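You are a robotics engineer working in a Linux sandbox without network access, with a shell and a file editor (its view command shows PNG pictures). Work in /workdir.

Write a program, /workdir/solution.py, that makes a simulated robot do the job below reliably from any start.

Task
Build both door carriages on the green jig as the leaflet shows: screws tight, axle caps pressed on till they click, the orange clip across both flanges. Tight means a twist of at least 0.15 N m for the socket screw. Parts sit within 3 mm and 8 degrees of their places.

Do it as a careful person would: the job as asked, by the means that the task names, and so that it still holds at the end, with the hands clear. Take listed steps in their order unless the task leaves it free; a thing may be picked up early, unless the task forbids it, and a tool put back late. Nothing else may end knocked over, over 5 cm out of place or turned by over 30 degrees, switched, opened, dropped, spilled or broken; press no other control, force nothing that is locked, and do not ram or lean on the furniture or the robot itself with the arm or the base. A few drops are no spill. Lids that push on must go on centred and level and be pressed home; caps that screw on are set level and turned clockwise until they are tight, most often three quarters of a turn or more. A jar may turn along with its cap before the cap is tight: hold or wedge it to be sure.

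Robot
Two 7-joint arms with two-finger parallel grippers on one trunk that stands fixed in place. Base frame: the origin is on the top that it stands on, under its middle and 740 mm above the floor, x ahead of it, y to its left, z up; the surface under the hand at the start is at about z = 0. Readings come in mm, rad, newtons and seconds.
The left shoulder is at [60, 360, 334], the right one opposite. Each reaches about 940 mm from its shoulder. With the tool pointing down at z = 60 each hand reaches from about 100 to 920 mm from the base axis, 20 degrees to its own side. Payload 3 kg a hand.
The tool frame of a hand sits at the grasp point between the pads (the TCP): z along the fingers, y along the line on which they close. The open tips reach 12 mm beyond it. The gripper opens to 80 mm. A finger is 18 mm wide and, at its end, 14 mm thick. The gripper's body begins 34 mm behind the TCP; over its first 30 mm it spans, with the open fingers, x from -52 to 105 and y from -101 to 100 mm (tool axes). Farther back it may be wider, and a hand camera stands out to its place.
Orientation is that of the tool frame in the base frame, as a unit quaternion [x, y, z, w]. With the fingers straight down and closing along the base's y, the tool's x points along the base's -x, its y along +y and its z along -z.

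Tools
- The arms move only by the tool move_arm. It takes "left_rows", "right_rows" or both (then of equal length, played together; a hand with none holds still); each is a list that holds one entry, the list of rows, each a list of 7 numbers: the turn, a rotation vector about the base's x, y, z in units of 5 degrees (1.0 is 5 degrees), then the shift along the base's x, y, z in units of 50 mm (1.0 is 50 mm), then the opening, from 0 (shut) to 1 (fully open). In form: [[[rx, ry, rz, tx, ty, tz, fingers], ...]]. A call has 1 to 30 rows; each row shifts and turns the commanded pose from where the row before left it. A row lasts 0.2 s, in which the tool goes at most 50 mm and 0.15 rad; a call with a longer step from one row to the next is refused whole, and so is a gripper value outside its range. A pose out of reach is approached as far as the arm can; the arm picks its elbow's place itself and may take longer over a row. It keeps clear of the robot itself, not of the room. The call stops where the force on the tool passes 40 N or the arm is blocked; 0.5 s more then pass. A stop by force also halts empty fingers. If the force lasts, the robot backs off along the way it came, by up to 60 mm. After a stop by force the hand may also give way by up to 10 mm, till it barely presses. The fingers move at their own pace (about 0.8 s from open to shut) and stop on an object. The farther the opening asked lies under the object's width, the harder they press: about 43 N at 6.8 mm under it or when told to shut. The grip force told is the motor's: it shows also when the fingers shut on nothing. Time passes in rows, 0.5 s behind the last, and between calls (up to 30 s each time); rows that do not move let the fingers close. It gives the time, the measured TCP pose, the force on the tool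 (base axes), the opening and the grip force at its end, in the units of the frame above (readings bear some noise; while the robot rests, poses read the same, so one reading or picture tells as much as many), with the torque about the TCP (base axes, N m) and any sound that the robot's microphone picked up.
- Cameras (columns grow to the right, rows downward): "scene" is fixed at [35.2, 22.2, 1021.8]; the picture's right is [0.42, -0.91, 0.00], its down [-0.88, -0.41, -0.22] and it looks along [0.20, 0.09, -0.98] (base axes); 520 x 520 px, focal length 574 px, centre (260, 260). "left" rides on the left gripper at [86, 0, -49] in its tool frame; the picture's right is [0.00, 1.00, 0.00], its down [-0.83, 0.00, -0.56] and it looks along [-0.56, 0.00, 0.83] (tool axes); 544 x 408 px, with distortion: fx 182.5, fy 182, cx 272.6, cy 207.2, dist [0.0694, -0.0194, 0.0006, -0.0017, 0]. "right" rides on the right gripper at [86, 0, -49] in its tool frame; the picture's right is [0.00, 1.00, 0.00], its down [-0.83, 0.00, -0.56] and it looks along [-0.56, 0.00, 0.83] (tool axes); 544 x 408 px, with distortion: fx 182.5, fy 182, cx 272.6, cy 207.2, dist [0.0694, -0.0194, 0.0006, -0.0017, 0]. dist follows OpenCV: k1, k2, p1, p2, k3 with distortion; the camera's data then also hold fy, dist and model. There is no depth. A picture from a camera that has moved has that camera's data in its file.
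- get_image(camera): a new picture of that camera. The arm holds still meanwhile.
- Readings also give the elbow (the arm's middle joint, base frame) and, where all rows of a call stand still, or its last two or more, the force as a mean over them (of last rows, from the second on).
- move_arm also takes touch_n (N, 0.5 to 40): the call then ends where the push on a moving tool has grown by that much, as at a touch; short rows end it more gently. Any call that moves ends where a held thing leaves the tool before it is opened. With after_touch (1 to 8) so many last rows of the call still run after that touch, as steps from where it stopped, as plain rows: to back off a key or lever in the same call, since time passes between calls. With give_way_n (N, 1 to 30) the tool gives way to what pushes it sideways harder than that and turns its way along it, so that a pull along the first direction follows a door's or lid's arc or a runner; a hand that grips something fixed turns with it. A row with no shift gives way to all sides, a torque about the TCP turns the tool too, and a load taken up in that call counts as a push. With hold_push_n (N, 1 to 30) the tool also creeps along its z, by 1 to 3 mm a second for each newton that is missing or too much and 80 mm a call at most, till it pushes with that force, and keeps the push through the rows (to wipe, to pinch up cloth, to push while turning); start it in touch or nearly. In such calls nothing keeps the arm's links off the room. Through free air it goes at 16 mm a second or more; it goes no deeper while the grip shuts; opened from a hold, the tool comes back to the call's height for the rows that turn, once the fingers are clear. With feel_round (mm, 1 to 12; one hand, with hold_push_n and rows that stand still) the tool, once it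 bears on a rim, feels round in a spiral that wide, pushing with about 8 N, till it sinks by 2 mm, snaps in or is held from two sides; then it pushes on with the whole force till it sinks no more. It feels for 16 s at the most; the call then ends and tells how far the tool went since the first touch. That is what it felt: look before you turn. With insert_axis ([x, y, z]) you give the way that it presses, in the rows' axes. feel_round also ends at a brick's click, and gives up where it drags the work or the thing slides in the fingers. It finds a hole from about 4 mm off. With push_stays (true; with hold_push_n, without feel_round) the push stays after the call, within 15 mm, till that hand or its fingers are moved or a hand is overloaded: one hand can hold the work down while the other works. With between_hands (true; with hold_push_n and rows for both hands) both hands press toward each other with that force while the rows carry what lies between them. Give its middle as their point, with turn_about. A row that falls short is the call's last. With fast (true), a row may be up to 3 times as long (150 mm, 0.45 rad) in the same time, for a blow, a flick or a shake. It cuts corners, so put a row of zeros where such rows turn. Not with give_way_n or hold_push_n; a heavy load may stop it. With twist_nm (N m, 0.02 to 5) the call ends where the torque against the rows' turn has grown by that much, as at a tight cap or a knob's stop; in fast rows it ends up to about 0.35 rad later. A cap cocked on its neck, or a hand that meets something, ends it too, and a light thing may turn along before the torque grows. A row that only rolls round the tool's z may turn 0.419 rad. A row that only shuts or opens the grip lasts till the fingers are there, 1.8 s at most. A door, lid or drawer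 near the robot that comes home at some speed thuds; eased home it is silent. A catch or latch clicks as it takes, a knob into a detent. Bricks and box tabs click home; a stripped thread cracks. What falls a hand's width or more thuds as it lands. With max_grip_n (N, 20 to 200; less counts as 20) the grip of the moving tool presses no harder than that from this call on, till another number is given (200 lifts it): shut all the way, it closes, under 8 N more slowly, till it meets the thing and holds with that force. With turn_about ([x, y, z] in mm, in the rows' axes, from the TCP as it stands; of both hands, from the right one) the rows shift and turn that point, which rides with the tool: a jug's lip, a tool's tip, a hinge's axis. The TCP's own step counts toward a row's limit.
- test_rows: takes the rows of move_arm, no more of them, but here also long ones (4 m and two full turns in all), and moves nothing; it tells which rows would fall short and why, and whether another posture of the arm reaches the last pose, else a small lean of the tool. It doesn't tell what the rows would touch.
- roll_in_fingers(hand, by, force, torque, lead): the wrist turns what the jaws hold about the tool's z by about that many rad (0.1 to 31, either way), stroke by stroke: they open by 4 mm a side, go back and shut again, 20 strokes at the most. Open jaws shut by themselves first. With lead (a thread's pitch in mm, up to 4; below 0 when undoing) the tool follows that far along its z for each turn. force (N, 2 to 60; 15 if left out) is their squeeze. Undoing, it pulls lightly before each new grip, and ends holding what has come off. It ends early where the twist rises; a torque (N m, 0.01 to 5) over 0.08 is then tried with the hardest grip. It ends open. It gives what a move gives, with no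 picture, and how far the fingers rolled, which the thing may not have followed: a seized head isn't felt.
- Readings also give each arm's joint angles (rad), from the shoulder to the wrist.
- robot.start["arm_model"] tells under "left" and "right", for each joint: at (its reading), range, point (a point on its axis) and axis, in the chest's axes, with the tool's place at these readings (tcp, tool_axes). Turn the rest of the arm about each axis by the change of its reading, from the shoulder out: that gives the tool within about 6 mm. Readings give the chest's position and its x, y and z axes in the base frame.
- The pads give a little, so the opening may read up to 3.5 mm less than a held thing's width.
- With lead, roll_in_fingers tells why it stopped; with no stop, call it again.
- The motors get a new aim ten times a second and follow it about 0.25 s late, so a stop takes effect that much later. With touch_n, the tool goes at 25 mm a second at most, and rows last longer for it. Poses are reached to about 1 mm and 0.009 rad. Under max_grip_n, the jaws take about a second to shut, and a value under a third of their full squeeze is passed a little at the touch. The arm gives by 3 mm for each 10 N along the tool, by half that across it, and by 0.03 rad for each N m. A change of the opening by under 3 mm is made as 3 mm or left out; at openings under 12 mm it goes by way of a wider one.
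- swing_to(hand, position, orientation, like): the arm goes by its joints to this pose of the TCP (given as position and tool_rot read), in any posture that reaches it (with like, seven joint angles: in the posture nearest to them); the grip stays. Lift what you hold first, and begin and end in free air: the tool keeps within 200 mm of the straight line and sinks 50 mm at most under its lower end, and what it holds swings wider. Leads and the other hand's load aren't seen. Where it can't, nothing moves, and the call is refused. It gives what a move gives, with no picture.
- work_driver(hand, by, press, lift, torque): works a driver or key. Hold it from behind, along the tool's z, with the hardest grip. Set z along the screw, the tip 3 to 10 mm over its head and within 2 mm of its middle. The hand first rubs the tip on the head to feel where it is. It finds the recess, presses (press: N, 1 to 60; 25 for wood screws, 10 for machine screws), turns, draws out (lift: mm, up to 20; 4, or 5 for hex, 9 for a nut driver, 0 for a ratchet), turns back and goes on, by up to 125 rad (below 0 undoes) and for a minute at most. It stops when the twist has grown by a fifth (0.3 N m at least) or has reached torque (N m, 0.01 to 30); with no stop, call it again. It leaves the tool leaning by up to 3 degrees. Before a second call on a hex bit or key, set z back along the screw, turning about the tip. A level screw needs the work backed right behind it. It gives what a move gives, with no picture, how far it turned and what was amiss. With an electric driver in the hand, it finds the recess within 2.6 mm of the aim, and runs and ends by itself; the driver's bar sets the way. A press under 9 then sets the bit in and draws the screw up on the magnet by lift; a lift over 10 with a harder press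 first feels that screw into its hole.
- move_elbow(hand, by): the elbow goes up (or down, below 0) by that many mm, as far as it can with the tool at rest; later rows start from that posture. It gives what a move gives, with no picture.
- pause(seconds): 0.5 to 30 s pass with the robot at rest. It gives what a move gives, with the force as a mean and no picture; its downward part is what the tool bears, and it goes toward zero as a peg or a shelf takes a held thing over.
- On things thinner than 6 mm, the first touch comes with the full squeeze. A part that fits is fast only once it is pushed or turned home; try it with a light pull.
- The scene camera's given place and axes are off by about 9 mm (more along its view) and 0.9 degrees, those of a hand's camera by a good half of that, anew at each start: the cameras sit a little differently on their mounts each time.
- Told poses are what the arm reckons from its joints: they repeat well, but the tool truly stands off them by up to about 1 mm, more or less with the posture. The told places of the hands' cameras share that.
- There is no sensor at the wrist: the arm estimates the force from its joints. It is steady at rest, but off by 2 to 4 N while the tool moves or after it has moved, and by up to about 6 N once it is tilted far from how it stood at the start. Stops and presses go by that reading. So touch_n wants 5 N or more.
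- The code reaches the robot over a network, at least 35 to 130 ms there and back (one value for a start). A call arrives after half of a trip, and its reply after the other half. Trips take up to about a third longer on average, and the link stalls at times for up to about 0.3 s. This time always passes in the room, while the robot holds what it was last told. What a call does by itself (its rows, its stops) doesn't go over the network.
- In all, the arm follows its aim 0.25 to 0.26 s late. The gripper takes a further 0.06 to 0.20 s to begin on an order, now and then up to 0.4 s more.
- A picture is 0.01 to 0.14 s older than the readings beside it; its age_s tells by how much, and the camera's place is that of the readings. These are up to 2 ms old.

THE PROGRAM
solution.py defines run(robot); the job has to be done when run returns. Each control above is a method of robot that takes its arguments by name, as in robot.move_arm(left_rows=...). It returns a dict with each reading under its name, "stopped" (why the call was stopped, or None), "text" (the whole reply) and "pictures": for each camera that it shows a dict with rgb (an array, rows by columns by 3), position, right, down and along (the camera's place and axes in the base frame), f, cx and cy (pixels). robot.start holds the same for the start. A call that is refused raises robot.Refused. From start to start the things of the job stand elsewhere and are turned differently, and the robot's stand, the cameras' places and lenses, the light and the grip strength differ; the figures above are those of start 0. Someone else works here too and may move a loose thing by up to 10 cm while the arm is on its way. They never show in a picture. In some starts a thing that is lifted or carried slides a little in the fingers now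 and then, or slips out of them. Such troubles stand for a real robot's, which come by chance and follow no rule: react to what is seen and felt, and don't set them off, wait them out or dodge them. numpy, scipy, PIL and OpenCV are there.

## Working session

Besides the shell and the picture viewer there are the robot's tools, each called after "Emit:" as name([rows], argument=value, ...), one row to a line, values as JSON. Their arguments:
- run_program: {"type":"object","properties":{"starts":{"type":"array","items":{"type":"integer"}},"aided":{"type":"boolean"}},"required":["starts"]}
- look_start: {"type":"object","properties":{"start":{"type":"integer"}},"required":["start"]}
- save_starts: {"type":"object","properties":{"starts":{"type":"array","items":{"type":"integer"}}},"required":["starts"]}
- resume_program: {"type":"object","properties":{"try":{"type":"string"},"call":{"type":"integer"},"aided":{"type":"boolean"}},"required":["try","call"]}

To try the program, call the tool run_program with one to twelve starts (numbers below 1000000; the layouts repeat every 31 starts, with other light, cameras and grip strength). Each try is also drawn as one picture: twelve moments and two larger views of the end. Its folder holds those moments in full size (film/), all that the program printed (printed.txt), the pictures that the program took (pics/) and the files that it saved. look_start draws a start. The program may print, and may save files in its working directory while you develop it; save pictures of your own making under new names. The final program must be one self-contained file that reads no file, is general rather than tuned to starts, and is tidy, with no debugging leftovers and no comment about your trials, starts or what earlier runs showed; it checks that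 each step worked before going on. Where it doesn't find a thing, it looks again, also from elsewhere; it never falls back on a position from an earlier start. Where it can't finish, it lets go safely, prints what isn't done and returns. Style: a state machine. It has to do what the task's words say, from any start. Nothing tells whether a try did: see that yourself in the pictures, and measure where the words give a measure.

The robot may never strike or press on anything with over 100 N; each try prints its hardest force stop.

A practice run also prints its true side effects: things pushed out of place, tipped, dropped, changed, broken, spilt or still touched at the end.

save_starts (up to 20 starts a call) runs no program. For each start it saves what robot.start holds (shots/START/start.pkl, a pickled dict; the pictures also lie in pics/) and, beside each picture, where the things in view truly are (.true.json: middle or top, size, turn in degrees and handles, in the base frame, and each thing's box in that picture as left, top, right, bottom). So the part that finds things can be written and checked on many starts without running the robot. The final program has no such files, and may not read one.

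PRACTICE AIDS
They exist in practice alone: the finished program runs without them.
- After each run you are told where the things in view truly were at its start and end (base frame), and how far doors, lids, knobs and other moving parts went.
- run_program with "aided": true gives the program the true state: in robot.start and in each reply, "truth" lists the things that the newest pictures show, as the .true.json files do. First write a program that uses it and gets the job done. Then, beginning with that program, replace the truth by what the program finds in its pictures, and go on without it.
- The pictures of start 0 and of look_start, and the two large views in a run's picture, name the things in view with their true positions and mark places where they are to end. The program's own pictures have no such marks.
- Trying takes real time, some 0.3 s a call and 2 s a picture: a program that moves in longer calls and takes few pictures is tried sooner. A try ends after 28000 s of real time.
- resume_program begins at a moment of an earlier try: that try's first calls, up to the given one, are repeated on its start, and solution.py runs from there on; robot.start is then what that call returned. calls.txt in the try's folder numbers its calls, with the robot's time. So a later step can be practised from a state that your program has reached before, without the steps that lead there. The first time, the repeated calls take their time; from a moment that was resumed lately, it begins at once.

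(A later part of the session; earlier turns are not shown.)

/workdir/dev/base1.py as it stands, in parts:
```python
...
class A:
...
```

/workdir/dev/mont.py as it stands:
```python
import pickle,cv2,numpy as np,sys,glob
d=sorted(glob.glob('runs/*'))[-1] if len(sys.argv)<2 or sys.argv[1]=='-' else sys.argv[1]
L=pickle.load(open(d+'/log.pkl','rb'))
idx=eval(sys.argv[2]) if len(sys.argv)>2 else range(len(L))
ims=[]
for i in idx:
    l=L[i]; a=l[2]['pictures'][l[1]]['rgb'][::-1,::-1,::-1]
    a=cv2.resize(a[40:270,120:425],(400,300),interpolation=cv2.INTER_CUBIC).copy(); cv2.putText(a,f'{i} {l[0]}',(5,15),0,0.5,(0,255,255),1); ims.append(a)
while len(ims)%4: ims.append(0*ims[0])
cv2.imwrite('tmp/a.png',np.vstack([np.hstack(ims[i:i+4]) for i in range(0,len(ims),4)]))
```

Emit:
resume_program(try="runs/018_start31", call=178, aided=true)

```text
start 31: the program ran to its end; ended at 332 s after 68 calls; force stops 0; side effects: none; picture: runs/019_start31/film.png
truly, at the start (base frame, mm): roller bracket middle [404.0, 149.0, 13.0], turned 7.0 degrees; anti-jump block middle [440.0, 8.0, 11.0], turned -119.0 degrees; door wheel middle [171.0, 408.0, 6.0], turned -71.0 degrees; door wheel middle [114.0, 156.0, 6.0], turned 113.0 degrees; roller bracket middle [483.0, 411.0, 13.0], turned -24.0 degrees; anti-jump block middle [259.0, -195.0, 11.0], turned 147.0 degrees; door wheel middle [323.0, 513.0, 6.0], turned -16.0 degrees; door wheel middle [185.0, 267.0, 6.0], turned 18.0 degrees; pair clip middle [112.0, -17.0, 9.0], turned 62.0 degrees; socket screw middle [398.0, -57.0, 5.0], turned -107.0 degrees; axle cap middle [18.0, -170.0, 6.0], turned -62.0 degrees; axle cap middle [89.0, -105.0, 6.0], turned 14.0 degrees; socket screw middle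 [336.0, -25.0, 5.0], turned -139.0 degrees; axle cap middle [351.0, -168.0, 6.0], turned 144.0 degrees; axle cap middle [356.0, -90.0, 6.0], turned -47.0 degrees; leaflet middle [601.0, 89.0, 133.0], turned -90.0 degrees
truly, at the end (base frame, mm): roller bracket middle [267.0, 5.0, 31.0], turned -90.0 degrees; anti-jump block middle [273.0, 5.0, 33.0], turned -90.0 degrees; door wheel middle [171.0, 408.0, 6.0], turned -71.0 degrees; door wheel middle [114.0, 156.0, 6.0], turned 113.0 degrees; roller bracket middle [266.0, 155.0, 31.0], turned -90.0 degrees; anti-jump block middle [259.0, -195.0, 11.0], turned 147.0 degrees; door wheel middle [282.0, -32.0, 30.0], turned -9.0 degrees; door wheel middle [185.0, 267.0, 6.0], turned 18.0 degrees; pair clip middle [112.0, -17.0, 9.0], turned 62.0 degrees; socket screw middle [260.0, 5.0, 31.0], turned -131.0 degrees; axle cap middle [18.0, -170.0, 6.0], turned -62.0 degrees; axle cap middle [89.0, -105.0, 6.0], turned 14.0 degrees; socket screw middle [336.0, -25.0, 5.0], turned -139.0 degrees; axle cap middle [282.0, -32.0, 43.0], turned 144.0 degrees; axle cap middle [356.0, -90.0, 6.0], turned -47.0 degrees; screw holder middle [290.0, -337.0, 16.0], turned -109.0 degrees
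rce on the tool changed by as much as was asked; the c']
feel 294.1 [ 1.1  0.4 38.9] F [2.0, -0.4, 2.8] 32.8 ['the left tool went since the first touch: [-1.9, 0.5, -18.3]', 'stopped in row 3 (left hand): it sank and bears again, or is held from two sides; the comm']
    TRUE door wheel [282.0, -31.0, 31.0] -8.0 1 [25.0, 38.0]
    TRUE door wheel [282.0, -31.0, 30.0] -8.0 0 [24.0, 36.0]
    q [ 0.58 -0.03  0.    2.89 -0.    0.29 -0.99] [0.75, -0.03, -0.173, 2.885, -0.01, 0.284, -0.981]
    TRUE axle cap [351.0, -168.0, 6.0] 144.0 0 [0.0, 12.0]
    TRUE axle cap [351.0, -168.0, 6.0] 144.0 0 [0.0, 12.0]
grip 307.6 [ 0.2  0.1 14.4] F [1.4, -0.3, -1.2] 14.8 []
    TRUE axle cap [282.0, -33.0, 71.0] 144.0 0 [65.0, 77.0]
    TRUE axle cap [285.0, -33.0, 53.0] 144.0 0 [47.0, 59.0]
   touch 3 313.8 [ 3.2 -0.6 58. ] F [0.5, 0.6, 0.3] 14.8 ['stopped in row 5 (right hand): the force on the tool changed by as much as was asked; the ']
    TRUE axle cap [284.0, -32.0, 53.0] 144.0 0 [47.0, 59.0]
   touch 2 316.9 [ 1.1  0.8 57.4] F [1.2, 0.8, 0.6] 14.8 ['stopped in row 7 (right hand): the force on the tool changed by as much as was asked; the ']
    TRUE axle cap [284.0, -33.0, 52.0] 144.0 0 [46.0, 58.0]
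   touch 1.5 319.7 [ 2.2 -0.5 58. ] F [0.8, 1.0, 0.4] 14.8 ['stopped in row 5 (right hand): the force on the tool changed by as much as was asked; the ']
    TRUE axle cap [283.0, -32.0, 52.0] 144.0 0 [46.0, 58.0]
   touch 1 322.9 [ 1.   0.6 57.2] F [-0.5, 0.8, -0.7] 14.8 ['stopped in row 7 (right hand): the force on the tool changed by as much as was asked; the ']
    TRUE axle cap [282.0, -33.0, 53.0] 144.0 0 [47.0, 59.0]
   touch 0 325.6 [ 0.1 -0.5 57.9] F [1.4, 0.3, 0.5] 14.8 ['stopped in row 5 (right hand): the force on the tool changed by as much as was asked; the ']
   SHORT [0.97, 0.246, 0.003, 2.714, 0.003, 0.176, -0.599]
press 329.1 [ 0.3  0.2 51. ] F [-1.7, -2.9, 20.3] 14.8 ['heard: snap']
    TRUE axle cap [282.0, -32.0, 43.0] 144.0 0 [36.0, 49.0]
st_force: [-1.7, -2.9, 20.3]
right_wrist_torque: [0.04, 0.09, 0.05]
right_opening: 14.8
right_finger_force: 39.3
right_joint angles: [0.97, 0.246, 0.003, 2.714, 0.003, 0.176, -0.599]
right_elbow: [148.9, -230.0, 620.2]
right joints allow a turn about the tool's z of: [3.491, -3.84]
chest position: [-0.2, 0.1, 334.0]
chest axes: [[1.0, 0.0, 0.0002], [0.0, 1.0, 0.0], [-0.0002, 0.0, 1.0]]
heard: snap
   SHORT [0.962, 0.126, 0.012, 2.737, 0.003, 0.272, -0.599]
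    TRUE axle cap [282.0, -32.0, 43.0] 144.0 0 [37.0, 49.0]
```

```bash
cd /workdir; d=$(ls -d runs/* | tail -1); cat $d/printed.txt | cut -c1-230 | head -24; tail -2 $d/calls.txt;  python3 dev/mont.py - "[2,3,7,9,10,13,14,18,19,20]"
```

```text
    q [-0.53 -0.13 -0.    3.02  0.    0.25 -2.1 ] [-0.501, -0.129, -0.03, 3.018, -0.005, 0.255, -2.093]
    TRUE door wheel [323.0, 513.0, 6.0] -16.0 0 [0.0, 12.0]
    TRUE door wheel [337.0, 573.0, 6.0] -8.0 0 [0.0, 12.0]
    TRUE door wheel [337.0, 573.0, 6.0] -8.0 0 [0.0, 12.0]
grip 260.4 [-0.4 -0.3 14.1] F [1.3, -0.2, 1.6] 32.8 []
    TRUE door wheel [281.0, -31.0, 71.0] -8.0 0 [65.0, 77.0]
    TRUE door wheel [281.0, -31.0, 53.0] -8.0 0 [47.0, 59.0]
   touch 0 270.3 [ 0.1  0.4 57.6] F [0.2, 0.7, 2.8] 32.8 ['stopped in row 5 (left hand): the force on the tool changed by as much as was asked; the c']
    TRUE door wheel [282.0, -31.0, 53.0] -8.0 0 [47.0, 59.0]
   touch 1 274.5 [ 0.7  0.2 44.1] F [0.6, -0.4, 2.6] 32.8 []
    TRUE door wheel [282.0, -31.0, 53.0] -8.0 0 [47.0, 59.0]
   touch 1.5 278.7 [ 0.9  0.4 44.4] F [1.2, -0.3, 2.7] 32.8 []
    TRUE door wheel [283.0, -32.0, 53.0] -8.0 0 [47.0, 59.0]
   touch 2 282.9 [ 1.1 -0.1 44.2] F [1.2, -0.3, 2.1] 32.8 []
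    TRUE door wheel [284.0, -32.0, 53.0] -8.0 0 [47.0, 59.0]
   touch 3 285.7 [ 2.7 -0.5 57.5] F [0.4, 1.1, 4.3] 32.8 ['stopped in row 5 (left hand): the force on the tool changed by as much as was asked; the c']
    TRUE door wheel [280.0, -31.0, 53.0] -8.0 0 [47.0, 59.0]
   touch -1.5 288.4 [-1.3  0.1 57.4] F [1.1, 1.2, 2.5] 32.8 ['stopped in row 4 (left hand): the force on the tool changed by as much as was asked; the c']
feel 294.1 [ 1.1  0.4 38.9] F [2.0, -0.4, 2.8] 32.8 ['the left tool went since the first touch: [-1.9, 0.5, -18.3]', 'stopped in row 3 (left hand): it sank and bears again, or is held from two sides; the comm']
    TRUE door wheel [282.0, -31.0, 31.0] -8.0 1 [25.0, 38.0]
    TRUE door wheel [282.0, -31.0, 30.0] -8.0 0 [24.0, 36.0]
    q [ 0.58 -0.03  0.    2.89 -0.    0.29 -0.99] [0.75, -0.03, -0.173, 2.885, -0.01, 0.284, -0.981]
    TRUE axle cap [351.0, -168.0, 6.0] 144.0 0 [0.0, 12.0]
    TRUE axle cap [351.0, -168.0, 6.0] 144.0 0 [0.0, 12.0]
245 331.5 s move_arm
246 331.6 s get_image
```

View /workdir/tmp/a.png

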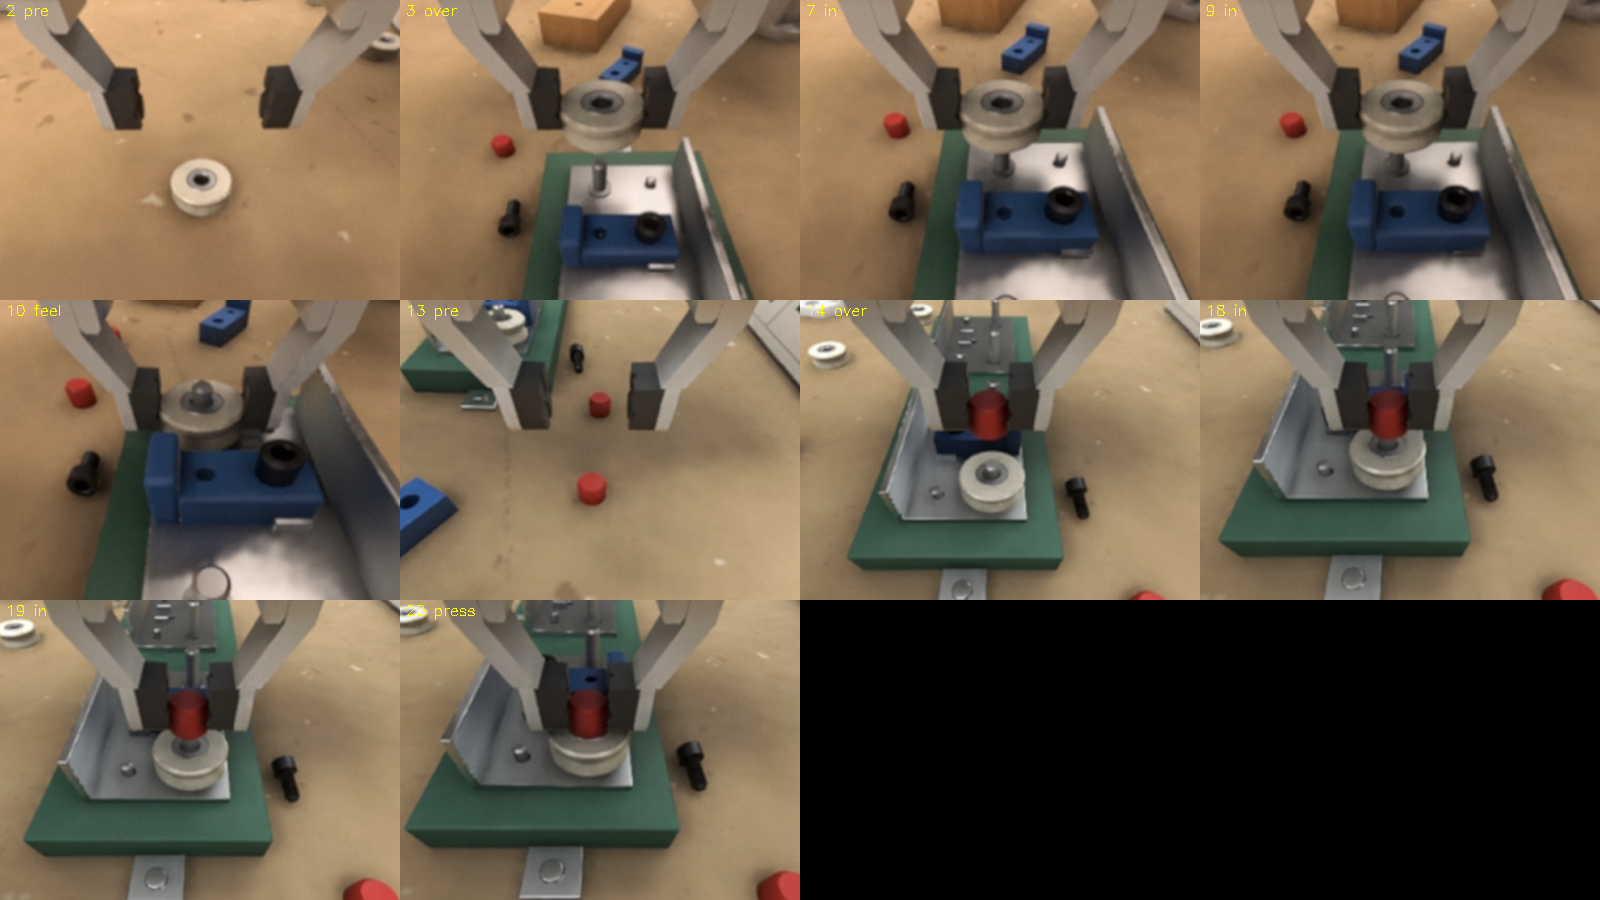

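```bash
cd /workdir; python3 - <<'EOF'
import pickle,cv2,numpy as np
ims=[]
for i in range(12):
    s=pickle.load(open(f'shots/{i}/start.pkl','rb'))
    im=cv2.resize(s['pictures']['scene']['rgb'][...,::-1],(480,480)).copy(); cv2.putText(im,str(i),(5,25),0,1,(0,255,255),2); ims.append(im)
    print(i,s['left_position'],s['right_position'],s['chest position'],np.round(s['left_joint angles'],1),np.round(s['right_joint angles'],1))
cv2.imwrite('tmp/a.png',np.vstack([np.hstack(ims[i:i+4]) for i in (0,4,8)]))
s=pickle.load(open(f'shots/0/start.pkl','rb'))
for h in ('left','right'):
    for k,v in s['arm_model'][h].items(): print(h,k,v)
print(s.keys())
EOF
```

```text
0 [385.4, 500.7, 266.2] [484.8, 10.8, 269.6] [0.1, 0.1, 333.9] [-0.5 -0.5  0.1  2.8  0.   0.9 -0.4] [ 0.6  0.1  0.1  2.1 -0.   0.9  0.7]
1 [661.9, 175.2, 301.5] [507.3, -292.4, 318.1] [-0.1, 0.1, 334.0] [ 0.2  0.3  0.1  1.8 -0.   1.1  0.3] [ 0.1 -0.3  0.1  2.4  0.   1.   0.1]
2 [479.4, 422.0, 310.4] [618.8, -79.5, 268.5] [-0.1, -0.1, 333.9] [-0.2 -0.3  0.   2.5  0.   1.  -0.2] [ 0.4  0.3  0.1  1.8 -0.   1.   0.5]
3 [533.9, 167.8, 262.6] [616.3, -267.2, 352.0] [0.1, -0.1, 333.9] [-0.1 -0.   0.5  2.3  0.   0.9  0.4] [ 0.1  0.   0.1  2.  -0.   1.1  0.2]
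4 [506.7, 440.6, 249.1] [639.1, -169.6, 278.6] [-0.2, 0.1, 334.0] [-0.2 -0.2  0.   2.5  0.   0.8 -0.2] [ 0.3  0.2  0.1  1.9 -0.   1.   0.3]
5 [494.5, 375.0, 327.8] [520.9, -54.5, 351.5] [0.0, 0.0, 334.0] [-0.  -0.3  0.   2.4  0.   1.  -0. ] [0.5 0.  0.1 2.  0.  1.1 0.6]
6 [508.8, 438.3, 298.9] [617.3, -65.0, 316.6] [0.1, -0.1, 334.0] [-0.2 -0.2  0.   2.4  0.   1.  -0.2] [ 0.4  0.3  0.1  1.8 -0.   1.1  0.5]
7 [338.2, 442.6, 329.1] [557.2, 64.9, 250.1] [-0.0, -0.0, 333.9] [-0.3 -0.9 -0.   2.8 -0.   1.2 -0.3] [ 0.6  0.4  0.1  1.7 -0.   1.   0.7]
8 [456.1, 493.3, 304.5] [663.7, 12.5, 285.2] [-0.0, 0.1, 334.0] [-0.3 -0.4 -0.   2.5 -0.   1.  -0.3] [ 0.5  0.5  0.1  1.4 -0.1  1.2  0.6]
9 [447.5, 501.1, 322.9] [548.8, 107.9, 328.7] [-0.0, -0.0, 333.9] [-0.4 -0.4  0.   2.5  0.   1.  -0.4] [ 0.7  0.4  0.1  1.5 -0.   1.2  0.8]
10 [533.4, 378.0, 311.1] [597.9, -159.0, 252.1] [-0.1, 0.1, 333.9] [-0.  -0.2  0.   2.3  0.   1.  -0. ] [ 0.3  0.2  0.1  2.1 -0.   0.9  0.4]
11 [664.7, 133.0, 282.2] [424.8, -364.6, 341.3] [0.0, 0.0, 333.9] [ 0.2  0.3  0.1  1.7 -0.   1.1  0.4] [-0.  -0.6 -0.   2.6 -0.   1.1 -0. ]
left at [-0.46059, -0.51749, 0.05463, 2.76443, 0.03421, 0.89466, -0.43581]
left range [[-2.86234, 2.86234], [-1.72788, 1.72788], [-2.86234, 2.86234], [0.10472, 3.03687], [-2.86234, 2.86234], [-0.57596, 3.12414], [-3.64774, 2.07694]]
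left point [[60.0, 360.0, 0.0], [60.0, 360.0, 0.0], [-80.0, 290.5, 274.7], [-13.9, 318.3, 315.4], [305.7, 463.6, 139.3], [305.7, 463.6, 139.3], [385.5, 500.6, 32.3]]
left axis [[0.0, 0.0, -1.0], [-0.4444, 0.8958, 0.0], [0.4431, 0.2198, -0.8691], [-0.4012, 0.9156, 0.027], [-0.7072, -0.3284, 0.6261], [-0.4209, 0.9071, 0.0004], [0.0005, -0.0002, 1.0]]
left slides [False, False, False, False, False, False, False]
left tcp [385.4, 500.6, -67.7]
left tool_axes [[-1.0, 0.0014, 0.0005], [0.0014, 1.0, 0.0002], [-0.0005, 0.0002, -1.0]]
right at [0.61697, 0.11554, 0.10297, 2.09213, -0.01379, 0.93532, 0.7285]
right range [[-2.86234, 2.86234], [-1.72788, 1.72788], [-2.86234, 2.86234], [0.10472, 3.03687], [-2.86234, 2.86234], [-0.57596, 3.12414], [-3.64774, 2.07694]]
right point [[60.0, -360.0, 0.0], [60.0, -360.0, 0.0], [89.7, -338.9, 313.9], [151.3, -284.8, 304.5], [419.3, -47.6, 142.6], [419.3, -47.6, 142.6], [484.9, 10.9, 35.6]]
right axis [[0.0, 0.0, 1.0], [-0.5786, 0.8156, 0.0], [0.0941, 0.0667, 0.9933], [-0.6588, 0.7522, 0.0119], [0.6004, 0.5352, -0.5942], [-0.665, 0.7469, 0.0008], [-0.0011, 0.0001, -1.0]]
right slides [False, False, False, False, False, False, False]
right tcp [484.8, 10.9, -64.4]
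right tool_axes [[-1.0, 0.0011, 0.0011], [0.0011, 1.0, 0.0001], [-0.0011, 0.0001, -1.0]]
dict_keys(['stopped', 'text', 'clock', 'left_position', 'left_tool_rot', 'left_wrist_force', 'left_wrist_torque', 'left_opening', 'left_finger_force', 'left_joint angles', 'left_elbow', 'right_position', 'right_tool_rot', 'right_wrist_force', 'right_wrist_torque', 'right_opening', 'right_finger_force', 'right_joint angles', 'right_elbow', 'chest position', 'chest axes', 'pictures', 'arm_model'])
```

View /workdir/tmp/a.png

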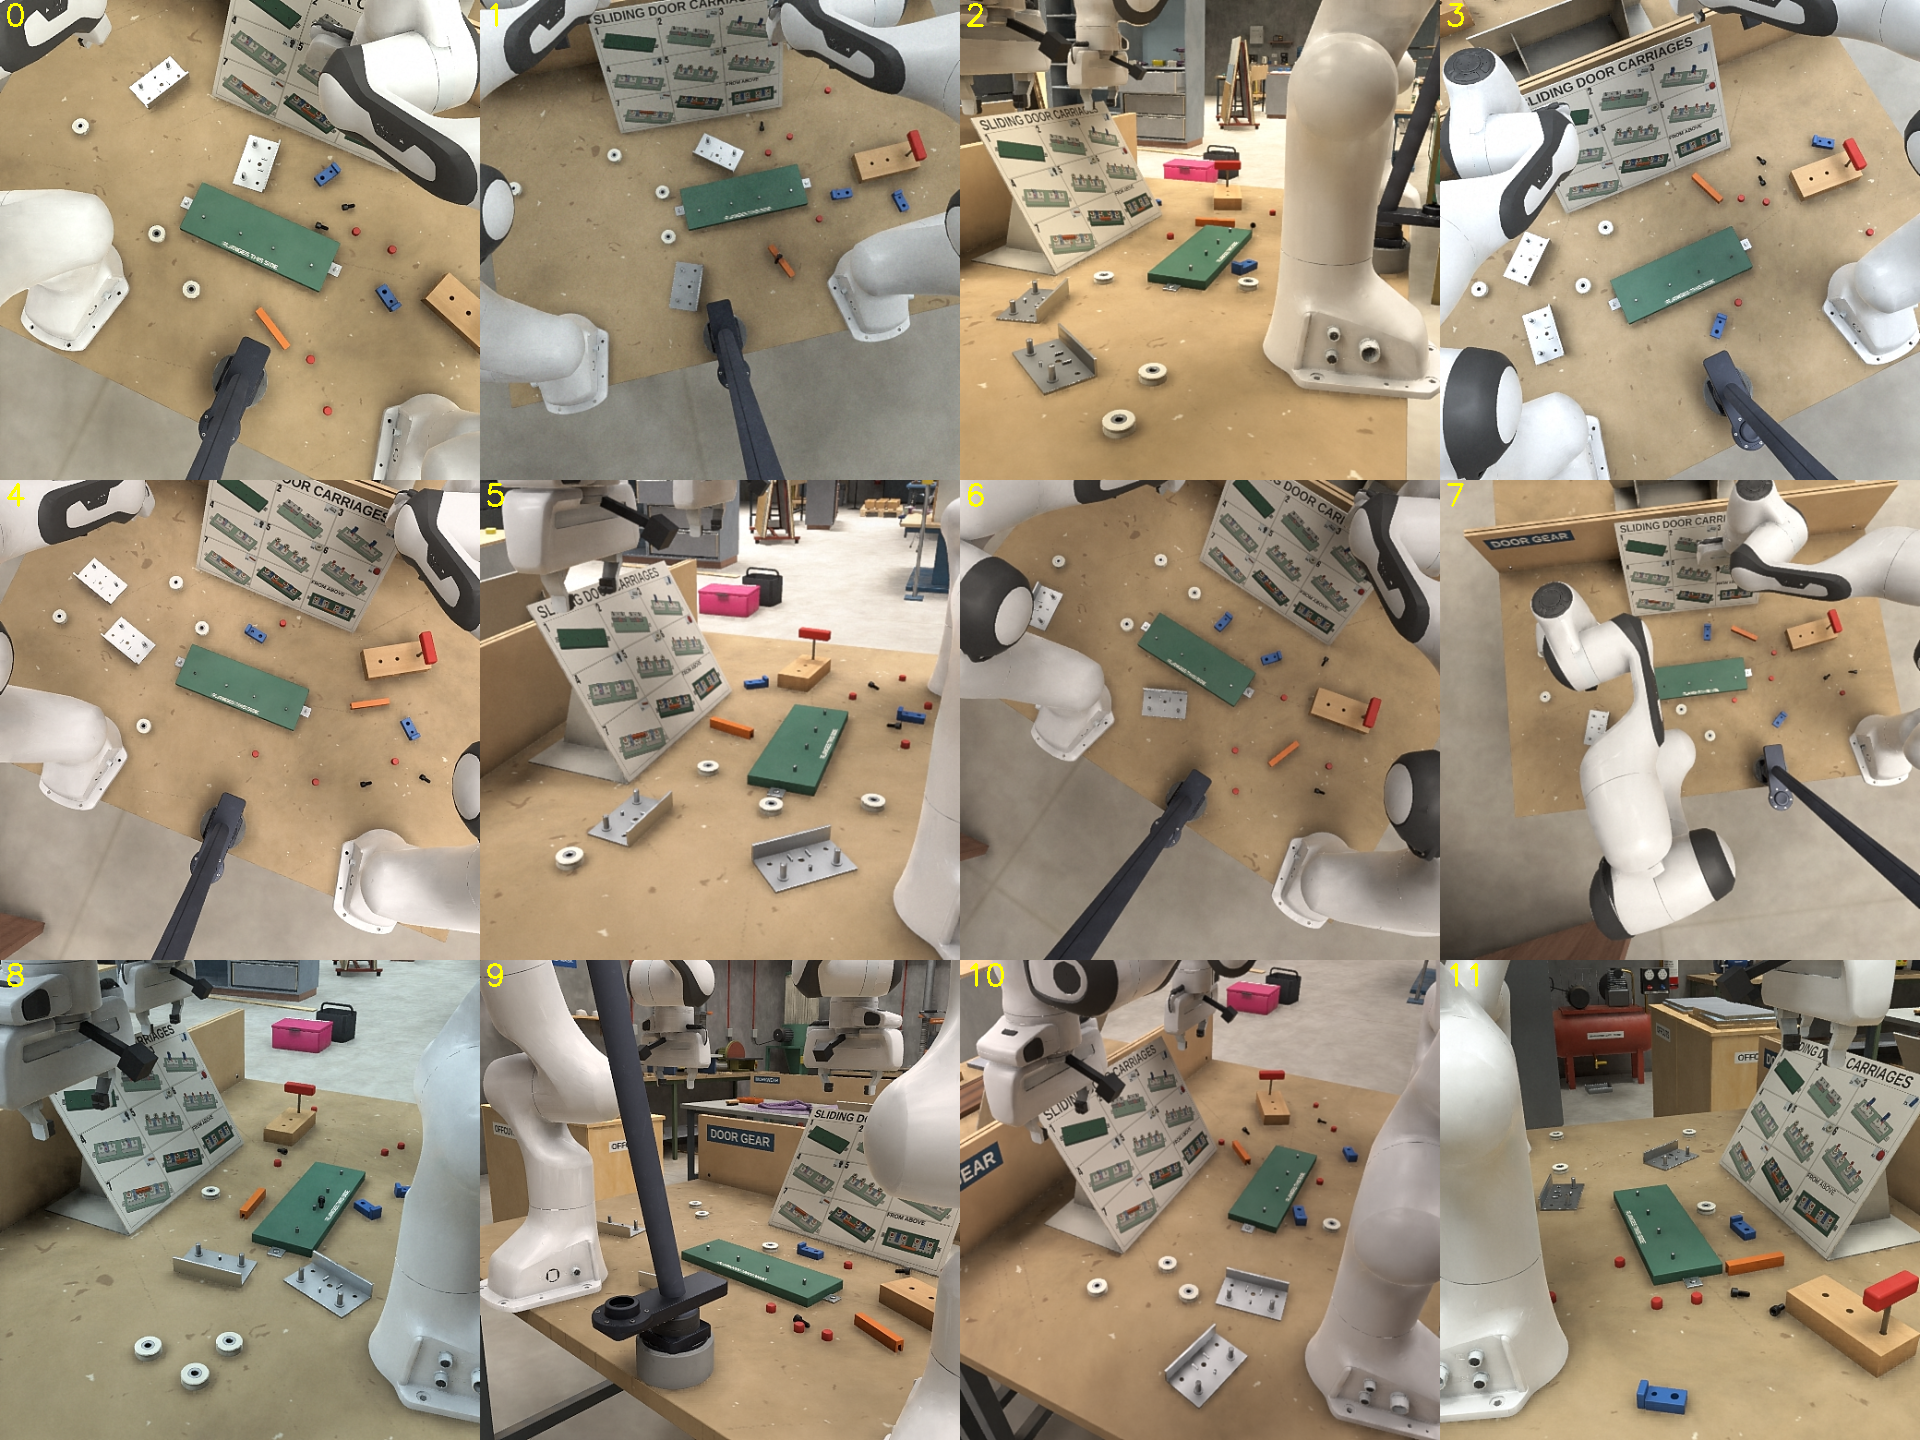

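```bash
mkdir -p /workdir/src; cd /workdir/src; cat > 10_head.py <<'EOF'
"""Builds two sliding-door carriages on the green jig with a two-armed robot.

A state machine surveys the table with the hand cameras and then works through the leaflet: brackets,
blocks, screws, wheels, caps, clip.  Each part is looked at, picked, measured in the fingers, fitted by
touch and checked.  Lengths are in mm, forces in N, and poses are 4 x 4 matrices in the base frame.
"""
import itertools
from dataclasses import dataclass, field

import cv2
import numpy as np
from scipy.optimize import least_squares
from scipy.spatial.transform import Rotation

cv2.setNumThreads(1)

UP = np.array([0.0, 0.0, 1.0])


class Trouble(Exception):
    """A step did not go as planned; the state machine looks again and retries."""


# ---------------------------------------------------------------------------------------------- frames

def frame(x=0.0, y=0.0, z=0.0, yaw=0.0, pitch=0.0, roll=0.0):
    """Pose from a position and angles in degrees about z, then the new y, then the new x."""
    a, b, c = np.radians([yaw, pitch, roll])
    ca, sa, cb, sb, cc, sc = np.cos(a), np.sin(a), np.cos(b), np.sin(b), np.cos(c), np.sin(c)
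    return np.array([[ca * cb, ca * sb * sc - sa * cc, ca * sb * cc + sa * sc, x],
                     [sa * cb, sa * sb * sc + ca * cc, sa * sb * cc - ca * sc, y],
                     [-sb, cb * sc, cb * cc, z],
                     [0.0, 0.0, 0.0, 1.0]])


def tool_frame(x, y, z, yaw=0.0, tilt=0.0):
    """Tool pose with the fingers down; the camera looks toward yaw, and a positive tilt raises it."""
    return frame(x, y, z, yaw, 180.0 + tilt)


def rigid(position, rotation):
    pose = np.eye(4)
    pose[:3, :3], pose[:3, 3] = rotation, position
    return pose


def inverse(pose):
    return rigid(-pose[:3, :3].T @ pose[:3, 3], pose[:3, :3].T)


def carry(pose, points):
    """Points given in the frame (or the stack of frames) pose, in the frame that pose is given in."""
    return np.asarray(points, float) @ np.swapaxes(pose[..., :3, :3], -1, -2) + (
        pose[:3, 3] if pose.ndim == 2 else pose[:, None, :3, 3])


def shifted(pose, by):
    moved = pose.copy()
    moved[..., :3, 3] += by
    return moved


def turn_between(start, goal):
    """Rotation vector, in base axes, that takes the one orientation to the other."""
    return Rotation.from_matrix(goal[..., :3, :3] @ np.swapaxes(start[..., :3, :3], -1, -2)).as_rotvec()


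def gap(a, b):
    """Distance in mm and angle in degrees between two poses."""
    return norm(a[:3, 3] - b[:3, 3]), np.degrees(norm(turn_between(a, b)))


def between(start, goal, step, turn):
    """Poses on the straight way to goal, at most step mm and turn rad apart."""
    shift, spin = goal[:3, 3] - start[:3, 3], turn_between(start, goal)
    count = max(1, int(np.ceil(max(norm(shift) / step, norm(spin) / turn))))
    return [rigid(start[:3, 3] + shift * s, Rotation.from_rotvec(spin * s).as_matrix() @ start[:3, :3])
            for s in np.arange(1, count + 1) / count]


def heading(pose):
    return np.degrees(np.arctan2(pose[1, 0], pose[0, 0]))


def norm(vectors):
    return np.linalg.norm(vectors, axis=-1)


def unit(vectors):
    return vectors / np.maximum(norm(vectors), 1e-9)[..., None]

EOF
cat > 50_chain.py <<'EOF'

# ------------------------------------------------------------------------------------------ kinematics

def ball_row(start, end, radius, count):
    return [(*point, radius) for point in np.linspace(start, end, count)]


def finger_points():
    """Outline of the finger on the +y side, for a shut gripper."""
    points = [(x, y, TIP) for x in np.linspace(-9, 9, 4) for y in np.linspace(0, 14.5, 4)]
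    for z, inner, outer in ((8, 0, 15.5), (3, 0, 16.5), (-3, 0, 18), (-10, 5, 21), (-18, 10, 25), (-27, 10, 26)):
        middle = (inner + outer) / 2
        points += [(x, y, z) for x in (-9, 9) for y in (inner, middle, outer)] + [(0, outer, z)]
    return np.array(points, float)


TIP = 12.7                      # how far the finger tips reach beyond the TCP
FINGER = finger_points()
PALM = np.array(                # gripper body, camera and wrist flange as balls in the tool frame
    [ball for x in (-15, 15) for z in (-51, -78, -105) for ball in ball_row((x, -85, z), (x, 85, z), 17, 8)]
    + ball_row((-36, -25, -56), (-36, 25, -56), 17, 3) + ball_row((-36, -25, -85), (-36, 25, -85), 17, 3)
    + ball_row((90, -8, -48), (90, 8, -48), 17, 2) + ball_row((72, 0, -70), (42, 0, -98), 14, 3)
    + ball_row((45, -45, -135), (45, 45, -135), 30, 3) + ball_row((0, 0, -140), (0, 0, -240), 50, 4))


class Chain:
    """Kinematics of one arm; all methods work on stacks of postures."""

    def __init__(self, model, chest, sign):
        self.sign = sign
        self.rest = np.array(model['at'])
        self.low, self.high = np.array(model['range']).T
        self.points = np.array(model['point']) + chest
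        self.axes = unit(np.array(model['axis']))
        self.cross = np.cross(np.eye(3)[None], self.axes[:, None])
        self.tool = rigid(np.array(model['tcp']) + chest,
                          Rotation.from_matrix(np.array(model['tool_axes']).T).as_matrix())
        self.shoulder = self.points[0]

    def forward(self, joints):
        """Tool poses, and a point and the direction of each joint's axis."""
        angles = (joints - self.rest)[:, :, None, None]
        turns = np.eye(3) + np.sin(angles) * self.cross + (1 - np.cos(angles)) * (self.cross @ self.cross)
        pose = np.tile(np.eye(4), (len(joints), 1, 1))
        rotation, shift = pose[:, :3, :3], pose[:, :3, 3]
        points, axes = np.empty((2, len(joints), 7, 3))
        for k in range(7):
            points[:, k] = rotation @ self.points[k] + shift
            axes[:, k] = rotation @ self.axes[k]
            rotation[:] = rotation @ turns[:, k]
            shift[:] = points[:, k] - rotation @ self.points[k]
        return pose @ self.tool, points, axes

    def step_toward(self, joints, goals, damping):
        """Least joint motion toward the goals, the projector onto the arm's free motion, and the error left."""
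        pose, points, axes = self.forward(joints)
        error = np.hstack([(goals[:, :3, 3] - pose[:, :3, 3]) / 1000, turn_between(pose, goals)])
        columns = np.concatenate([np.cross(axes, pose[:, None, :3, 3] - points) / 1000, axes], axis=2)
        jacobian = columns.transpose(0, 2, 1)
        pseudo = columns @ np.linalg.inv(jacobian @ columns + damping * np.eye(6))
        return (pseudo @ error[..., None])[..., 0], np.eye(7) - pseudo @ jacobian, error

    def guess(self, goals):
        """A posture with the elbow up that is near the one for each goal."""
        wrist = goals[:, :3, 3] - 207 * goals[:, :3, 2] - self.shoulder
        azimuth = np.arctan2(wrist[:, 1], wrist[:, 0])
        yaw = np.arctan2(-goals[:, 0, 1], goals[:, 1, 1])
        reach = np.clip((norm(wrist[:, :2]) - 300) / 500, 0, 1)
        middle = (self.low[6] + self.high[6]) / 2
        roll = (self.sign * (azimuth - yaw) - middle + np.pi) % (2 * np.pi) - np.pi + middle
        zero = np.zeros(len(goals))
        return np.stack([self.sign * azimuth, reach - 0.1, zero, 2.9 - 1.7 * reach, zero, 0.3 + 0.7 * reach, roll], 1)

    def solve(self, goals, seeds=None):
        """Postures with the elbow up that reach the goals, and whether they do so inside the joints' ranges."""
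        joints = self.guess(goals) if seeds is None else np.array(seeds, float)
        spare = np.array([0.1, 0.1, 0.1, 0.03, 0.15, 0.12, 0.15])
        for round_ in range(14):
            step, free, error = self.step_toward(joints, goals, 1e-3 if round_ < 6 else 1e-5)
            if round_ < 10:
                step -= np.clip(free[:, :, 2] * joints[:, 2:3] / (free[:, 2, 2:3] + 0.05), -0.3, 0.3)
            step /= np.maximum(1, np.abs(step).max(1) / 0.6)[:, None]
            joints = np.clip(joints + step, self.low - 0.4, self.high + [0.4, 0.4, 0.4, 0.1, 0.4, 0.4, 0.4])
        inside = ((joints > self.low + spare) & (joints < self.high - spare)).all(1)
        return joints, inside & (norm(error[:, :3]) < 5e-4) & (norm(error[:, 3:]) < 5e-3)

    def track(self, joints, poses):
        """The postures that the robot takes when it follows the poses from the given posture."""
        joints, postures = joints[None], []
        for pose in poses:
            for share in (0.5, 1.0, 1.0):
                joints = joints + share * self.step_toward(joints, pose[None], 1e-6)[0]
            postures.append(joints[0])
        return np.array(postures)

    def limbs(self, joints):
        """Tool poses, and balls (x, y, z, radius) that cover shoulder, upper arm, forearm and wrist."""
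        pose, points, axes = self.forward(joints)
        shoulder, upper, elbow, wrist = points[:, 0], points[:, 2], points[:, 3], points[:, 4]
        along, side = -axes[:, 4], self.sign * axes[:, 5]
        rows = ((shoulder - 62 * axes[:, 1], shoulder + 62 * axes[:, 1], 62, 3),
                (shoulder, upper, 60, 6),
                (elbow - 58 * axes[:, 3], elbow + 58 * axes[:, 3], 58, 3),
                (wrist - 384 * along, wrist - 220 * along, 58, 4),
                (wrist - 190 * along + 50 * side, wrist - 50 * along + 90 * side, 42, 4),
                (wrist, wrist + 80 * side, 52, 3))
        balls = [np.c_[start + (end - start) * s, np.full(len(joints), radius)]
                 for start, end, radius, count in rows for s in np.linspace(0, 1, count)]
        return pose, np.stack(balls, 1)

EOF
cd /workdir; cat src/10_head.py src/50_chain.py > tmp/k.py; cat >> tmp/k.py <<'EOF'
import pickle,time
s=pickle.load(open('shots/0/start.pkl','rb'))
for h,sg in (('right',1),('left',-1)):
    c=Chain(s['arm_model'][h],np.array(s['chest position']),sg)
    q=np.array([s[h+'_joint angles']]); T,P,A=c.forward(q); print(T[0,:3,3],s[h+'_position'], A[0,4]@(P[0,4]-P[0,3]))
    rng=np.random.default_rng(0)
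    qs=rng.uniform([-1.5,-.5,0,1.2,-1,-.3,-3.3],[1.5,1.2,0,3,1,2,1.8],(20000,7))
    T=c.forward(qs)[0]; ok=(T[:,2,3]>10)&(T[:,2,3]<250)&(np.abs(T[:,2,1])<0.1)&(T[:,2,2]<-0.6); T=T[ok]; qs=qs[ok]
    t=time.time(); q,ok=c.solve(T); print(len(T),time.time()-t,ok.mean(),np.percentile(np.abs(q-qs).max(1),[50,90,99]))
    print(np.round(qs[~ok][:5],2),np.round(q[~ok][:5],2))
print(tool_frame(0,0,0,30,20).round(2)); print((Rotation.from_euler('z',30,degrees=True)*Rotation.from_euler('y',20,degrees=True)*Rotation.from_quat([0,1,0,0])).as_matrix().round(2))
EOF
python3 tmp/k.py
```

```text
[485.09756771  10.43898414 269.44349652] [484.8, 10.8, 269.6] 384.058994933663
802 0.05053520202636719 0.9962593516209476 [2.24953815e-09 5.48775806e-03 8.43810202e-01]
[[-0.27  0.08  0.    2.85 -0.82  0.84 -3.3 ]
 [-1.45  0.24  0.    2.8  -0.83 -0.02 -2.98]
 [-1.21  0.29  0.    2.92 -0.83  0.06 -2.96]] [[-0.19  0.08 -0.08  2.85 -0.81  0.83  2.48]
 [-1.19  0.22 -0.02  2.86  0.2  -0.06 -3.76]
 [-0.84  0.27 -0.05  2.97  0.32  0.01 -3.79]]
[385.11371148 500.79009222 265.75267222] [385.4, 500.7, 266.2] -383.997764877169
802 0.05365276336669922 0.9962593516209476 [2.28206059e-09 5.49486825e-03 8.47627653e-01]
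[[-0.27  0.08  0.    2.85 -0.82  0.84 -3.3 ]
 [-1.45  0.24  0.    2.8  -0.83 -0.02 -2.98]
 [-1.21  0.29  0.    2.92 -0.83  0.06 -2.96]] [[-0.19  0.08 -0.08  2.85 -0.81  0.83  2.48]
 [-1.19  0.22 -0.01  2.86  0.2  -0.06 -3.76]
 [-0.84  0.27 -0.04  2.97  0.32  0.01 -3.79]]
[[-0.81 -0.5  -0.3   0.  ]
 [-0.47  0.87 -0.17  0.  ]
 [ 0.34 -0.   -0.94  0.  ]
 [ 0.    0.    0.    1.  ]]
[[-0.81 -0.5  -0.3 ]
 [-0.47  0.87 -0.17]
 [ 0.34  0.   -0.94]]
```

```bash
cd /workdir/src; sed -i 's/along, side = -axes\[:, 4\], self.sign \* axes\[:, 5\]/along, side = self.sign * axes[:, 4], self.sign * axes[:, 5]/' 50_chain.py
cd /workdir; cat src/10_head.py src/50_chain.py > solution.py; cat >> solution.py <<'EOF'
import pickle,time,re
def rows_of(start,poses,op):
    out=[]
    for p in poses:
        out.append([*(np.degrees(turn_between(start,p))/5),*((p[:3,3]-start[:3,3])/50),op/80]); start=p
    return out
def run(robot):
    s=robot.start
    C={h:Chain(s['arm_model'][h],np.array(s['chest position']),sg) for h,sg in (('right',1),('left',-1))}
    def swing(h,T):
        q,ok=C[h].solve(T[None]); 
        return robot.swing_to(hand=h,position=T[:3,3].tolist(),orientation=Rotation.from_matrix(T[:3,:3]).as_quat().tolist(),like=q[0].tolist())
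    swing('left',tool_frame(240,650,280,58))
    rng=np.random.default_rng(1); out=[]
    for (sx,sy),targets in (((260,-40),[(0,0),(40,30),(0,-80),(0,90),(-20,-130)]),((300,200),[(60,360),(90,400),(60,260)]),((330,-200),[(60,-360),(60,-250),(0,-200)])):
      for yaw0 in (0,90,180):
        T0=tool_frame(sx,sy,120,yaw0)
        try: l=swing('right',T0)
        except robot.Refused as e: print('refused',e); continue
        q0=np.array(l['right_joint angles'])
        for k in range(14):
            tg=np.array(targets[k%len(targets)],float); op=rng.choice([24,44])
            T1=tool_frame(sx,sy,rng.choice([17,17,60]),yaw0+rng.uniform(-45,45),rng.choice([0,0,20,40,-20,-30]))
            d=np.r_[tg-[sx,sy],0]; L=norm(d); d/=L
            poses=[T1,shifted(T1,d*max(10,L-250))]; poses+=[shifted(poses[-1],d*9*(i+1)) for i in range(27)]
            o=robot.test_rows(right_rows=[rows_of(T0,poses,op)])
            out.append((l,T0,poses,op,o['text']))
            if k<1: print(o['text'][:300])
    pickle.dump(out,open('t.pkl','wb'))
    try: print(swing('right',tool_frame(100,-700,100,-60))['text'][-200:])
    except robot.Refused as e: print('refused',e)
EOF
```

```text
(no output)
```

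Emit:
run_program(starts=[31])

```text
start 31: the program ran to its end; ended at 52 s after 137 calls; force stops 0; side effects: none; picture: runs/020_start31/film.png
truly, at the start (base frame, mm): roller bracket middle [404.0, 149.0, 13.0], turned 7.0 degrees; anti-jump block middle [440.0, 8.0, 11.0], turned -119.0 degrees; door wheel middle [171.0, 408.0, 6.0], turned -71.0 degrees; door wheel middle [114.0, 156.0, 6.0], turned 113.0 degrees; roller bracket middle [483.0, 411.0, 13.0], turned -24.0 degrees; anti-jump block middle [259.0, -195.0, 11.0], turned 147.0 degrees; door wheel middle [323.0, 513.0, 6.0], turned -16.0 degrees; door wheel middle [185.0, 267.0, 6.0], turned 18.0 degrees; pair clip middle [112.0, -17.0, 9.0], turned 62.0 degrees; socket screw middle [398.0, -57.0, 5.0], turned -107.0 degrees; axle cap middle [18.0, -170.0, 6.0], turned -62.0 degrees; axle cap middle [89.0, -105.0, 6.0], turned 14.0 degrees; socket screw middle [336.0, -25.0, 5.0], turned -139.0 degrees; axle cap middle [351.0, -168.0, 6.0], turned 144.0 degrees; axle cap middle [356.0, -90.0, 6.0], turned -47.0 degrees; leaflet middle [601.0, 89.0, 133.0], turned -90.0 degrees
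truly, at the end (base frame, mm): roller bracket middle [404.0, 149.0, 13.0], turned 7.0 degrees; anti-jump block middle [440.0, 8.0, 11.0], turned -119.0 degrees; door wheel middle [171.0, 408.0, 6.0], turned -71.0 degrees; door wheel middle [114.0, 156.0, 6.0], turned 113.0 degrees; roller bracket middle [483.0, 411.0, 13.0], turned -24.0 degrees; anti-jump block middle [259.0, -195.0, 11.0], turned 147.0 degrees; door wheel middle [323.0, 513.0, 6.0], turned -16.0 degrees; door wheel middle [185.0, 267.0, 6.0], turned 18.0 degrees; pair clip middle [112.0, -17.0, 9.0], turned 62.0 degrees; socket screw middle [398.0, -57.0, 5.0], turned -107.0 degrees; axle cap middle [18.0, -170.0, 6.0], turned -62.0 degrees; axle cap middle [89.0, -105.0, 6.0], turned 14.0 degrees; socket screw middle [336.0, -25.0, 5.0], turned -139.0 degrees; axle cap middle [351.0, -168.0, 6.0], turned 144.0 degrees; axle cap middle [356.0, -90.0, 6.0], turned -47.0 degrees; hex key middle [274.0, -384.0, 54.0], turned -109.0 degrees
right hand would fall short: row 20, 21, 22, 23, 24, 25, 26, 27, 28, 29 (row 20: the arm would meet the robot's body; short by 10.0 mm and 0.0 rad; no clear posture reaches the last pose from here)
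right hand would fall short: row 17, 18, 19, 20, 21, 22, 23, 24, 25, 26, 27, 28, 29 (row 17: the arm would meet the robot's body; short by 3.0 mm and 0.0 rad; no clear posture reaches the last pose from here)
right hand would fall short: row 17, 18, 19, 20, 21, 22, 23, 24, 25, 26, 27, 28, 29 (row 17: the arm would meet the robot's body; short by 7.0 mm and 0.0 rad; no clear posture reaches the last pose from here)
right hand would fall short: row 8, 9, 10, 11, 12, 13, 14, 15, 16, 17, 18, 19, 20, 21, 22, 23, 24, 25, 26, 27, 28, 29 (row 8: the arm would meet the robot's body; short by 9.0 mm and 0.0 rad; no clear posture reaches the last pose from here)
right hand would fall short: row 5, 6, 7, 8, 9, 10, 11, 12, 13, 14, 15, 16, 17, 18, 19, 20, 21, 22, 23, 24, 25, 26, 27, 28, 29 (row 5: the arm would meet the other arm; short by 9.0 mm and 0.0 rad; no clear posture reaches the last pose from here)
right hand would fall short: row 13, 14, 15, 16, 17, 18, 19, 20, 21, 22, 23, 24, 25, 26, 27, 28, 29 (row 13: the arm would meet the other arm; short by 11.0 mm and 0.0 rad; no clear posture reaches the last pose from here)
right hand would fall short: row 9, 10, 11, 12, 13, 14, 15, 16, 17, 18, 19, 20, 21, 22, 23, 24, 25, 26, 27, 28, 29 (row 9: the arm would meet the robot's body; short by 5.0 mm and 0.0 rad; no clear posture reaches the last pose from here)
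right hand would fall short: row 15, 16, 17, 18, 19, 20, 21, 22, 23, 24, 25, 26, 27, 28, 29 (row 15: the arm would meet the robot's body; short by 9.0 mm and 0.0 rad; no clear posture reaches the last pose from here)
right hand would fall short: row 10, 11, 12, 13, 14, 15, 16, 17, 18, 19, 20, 21, 22, 23, 24, 25, 26, 27, 28, 29 (row 10: the arm would meet the robot's body; short by 8.0 mm and 0.0 rad; no clear posture reaches the last pose from here)
les: [-1.197, -0.045, -0.269, 2.908, -0.044, 0.276, -0.379]
right_elbow: [62.8, -428.9, 652.9]
chest position: [-0.1, 0.1, 334.0]
chest axes: [[1.0, -0.0001, 0.0], [0.0001, 1.0, 0.0], [0.0, 0.0, 1.0]]
```

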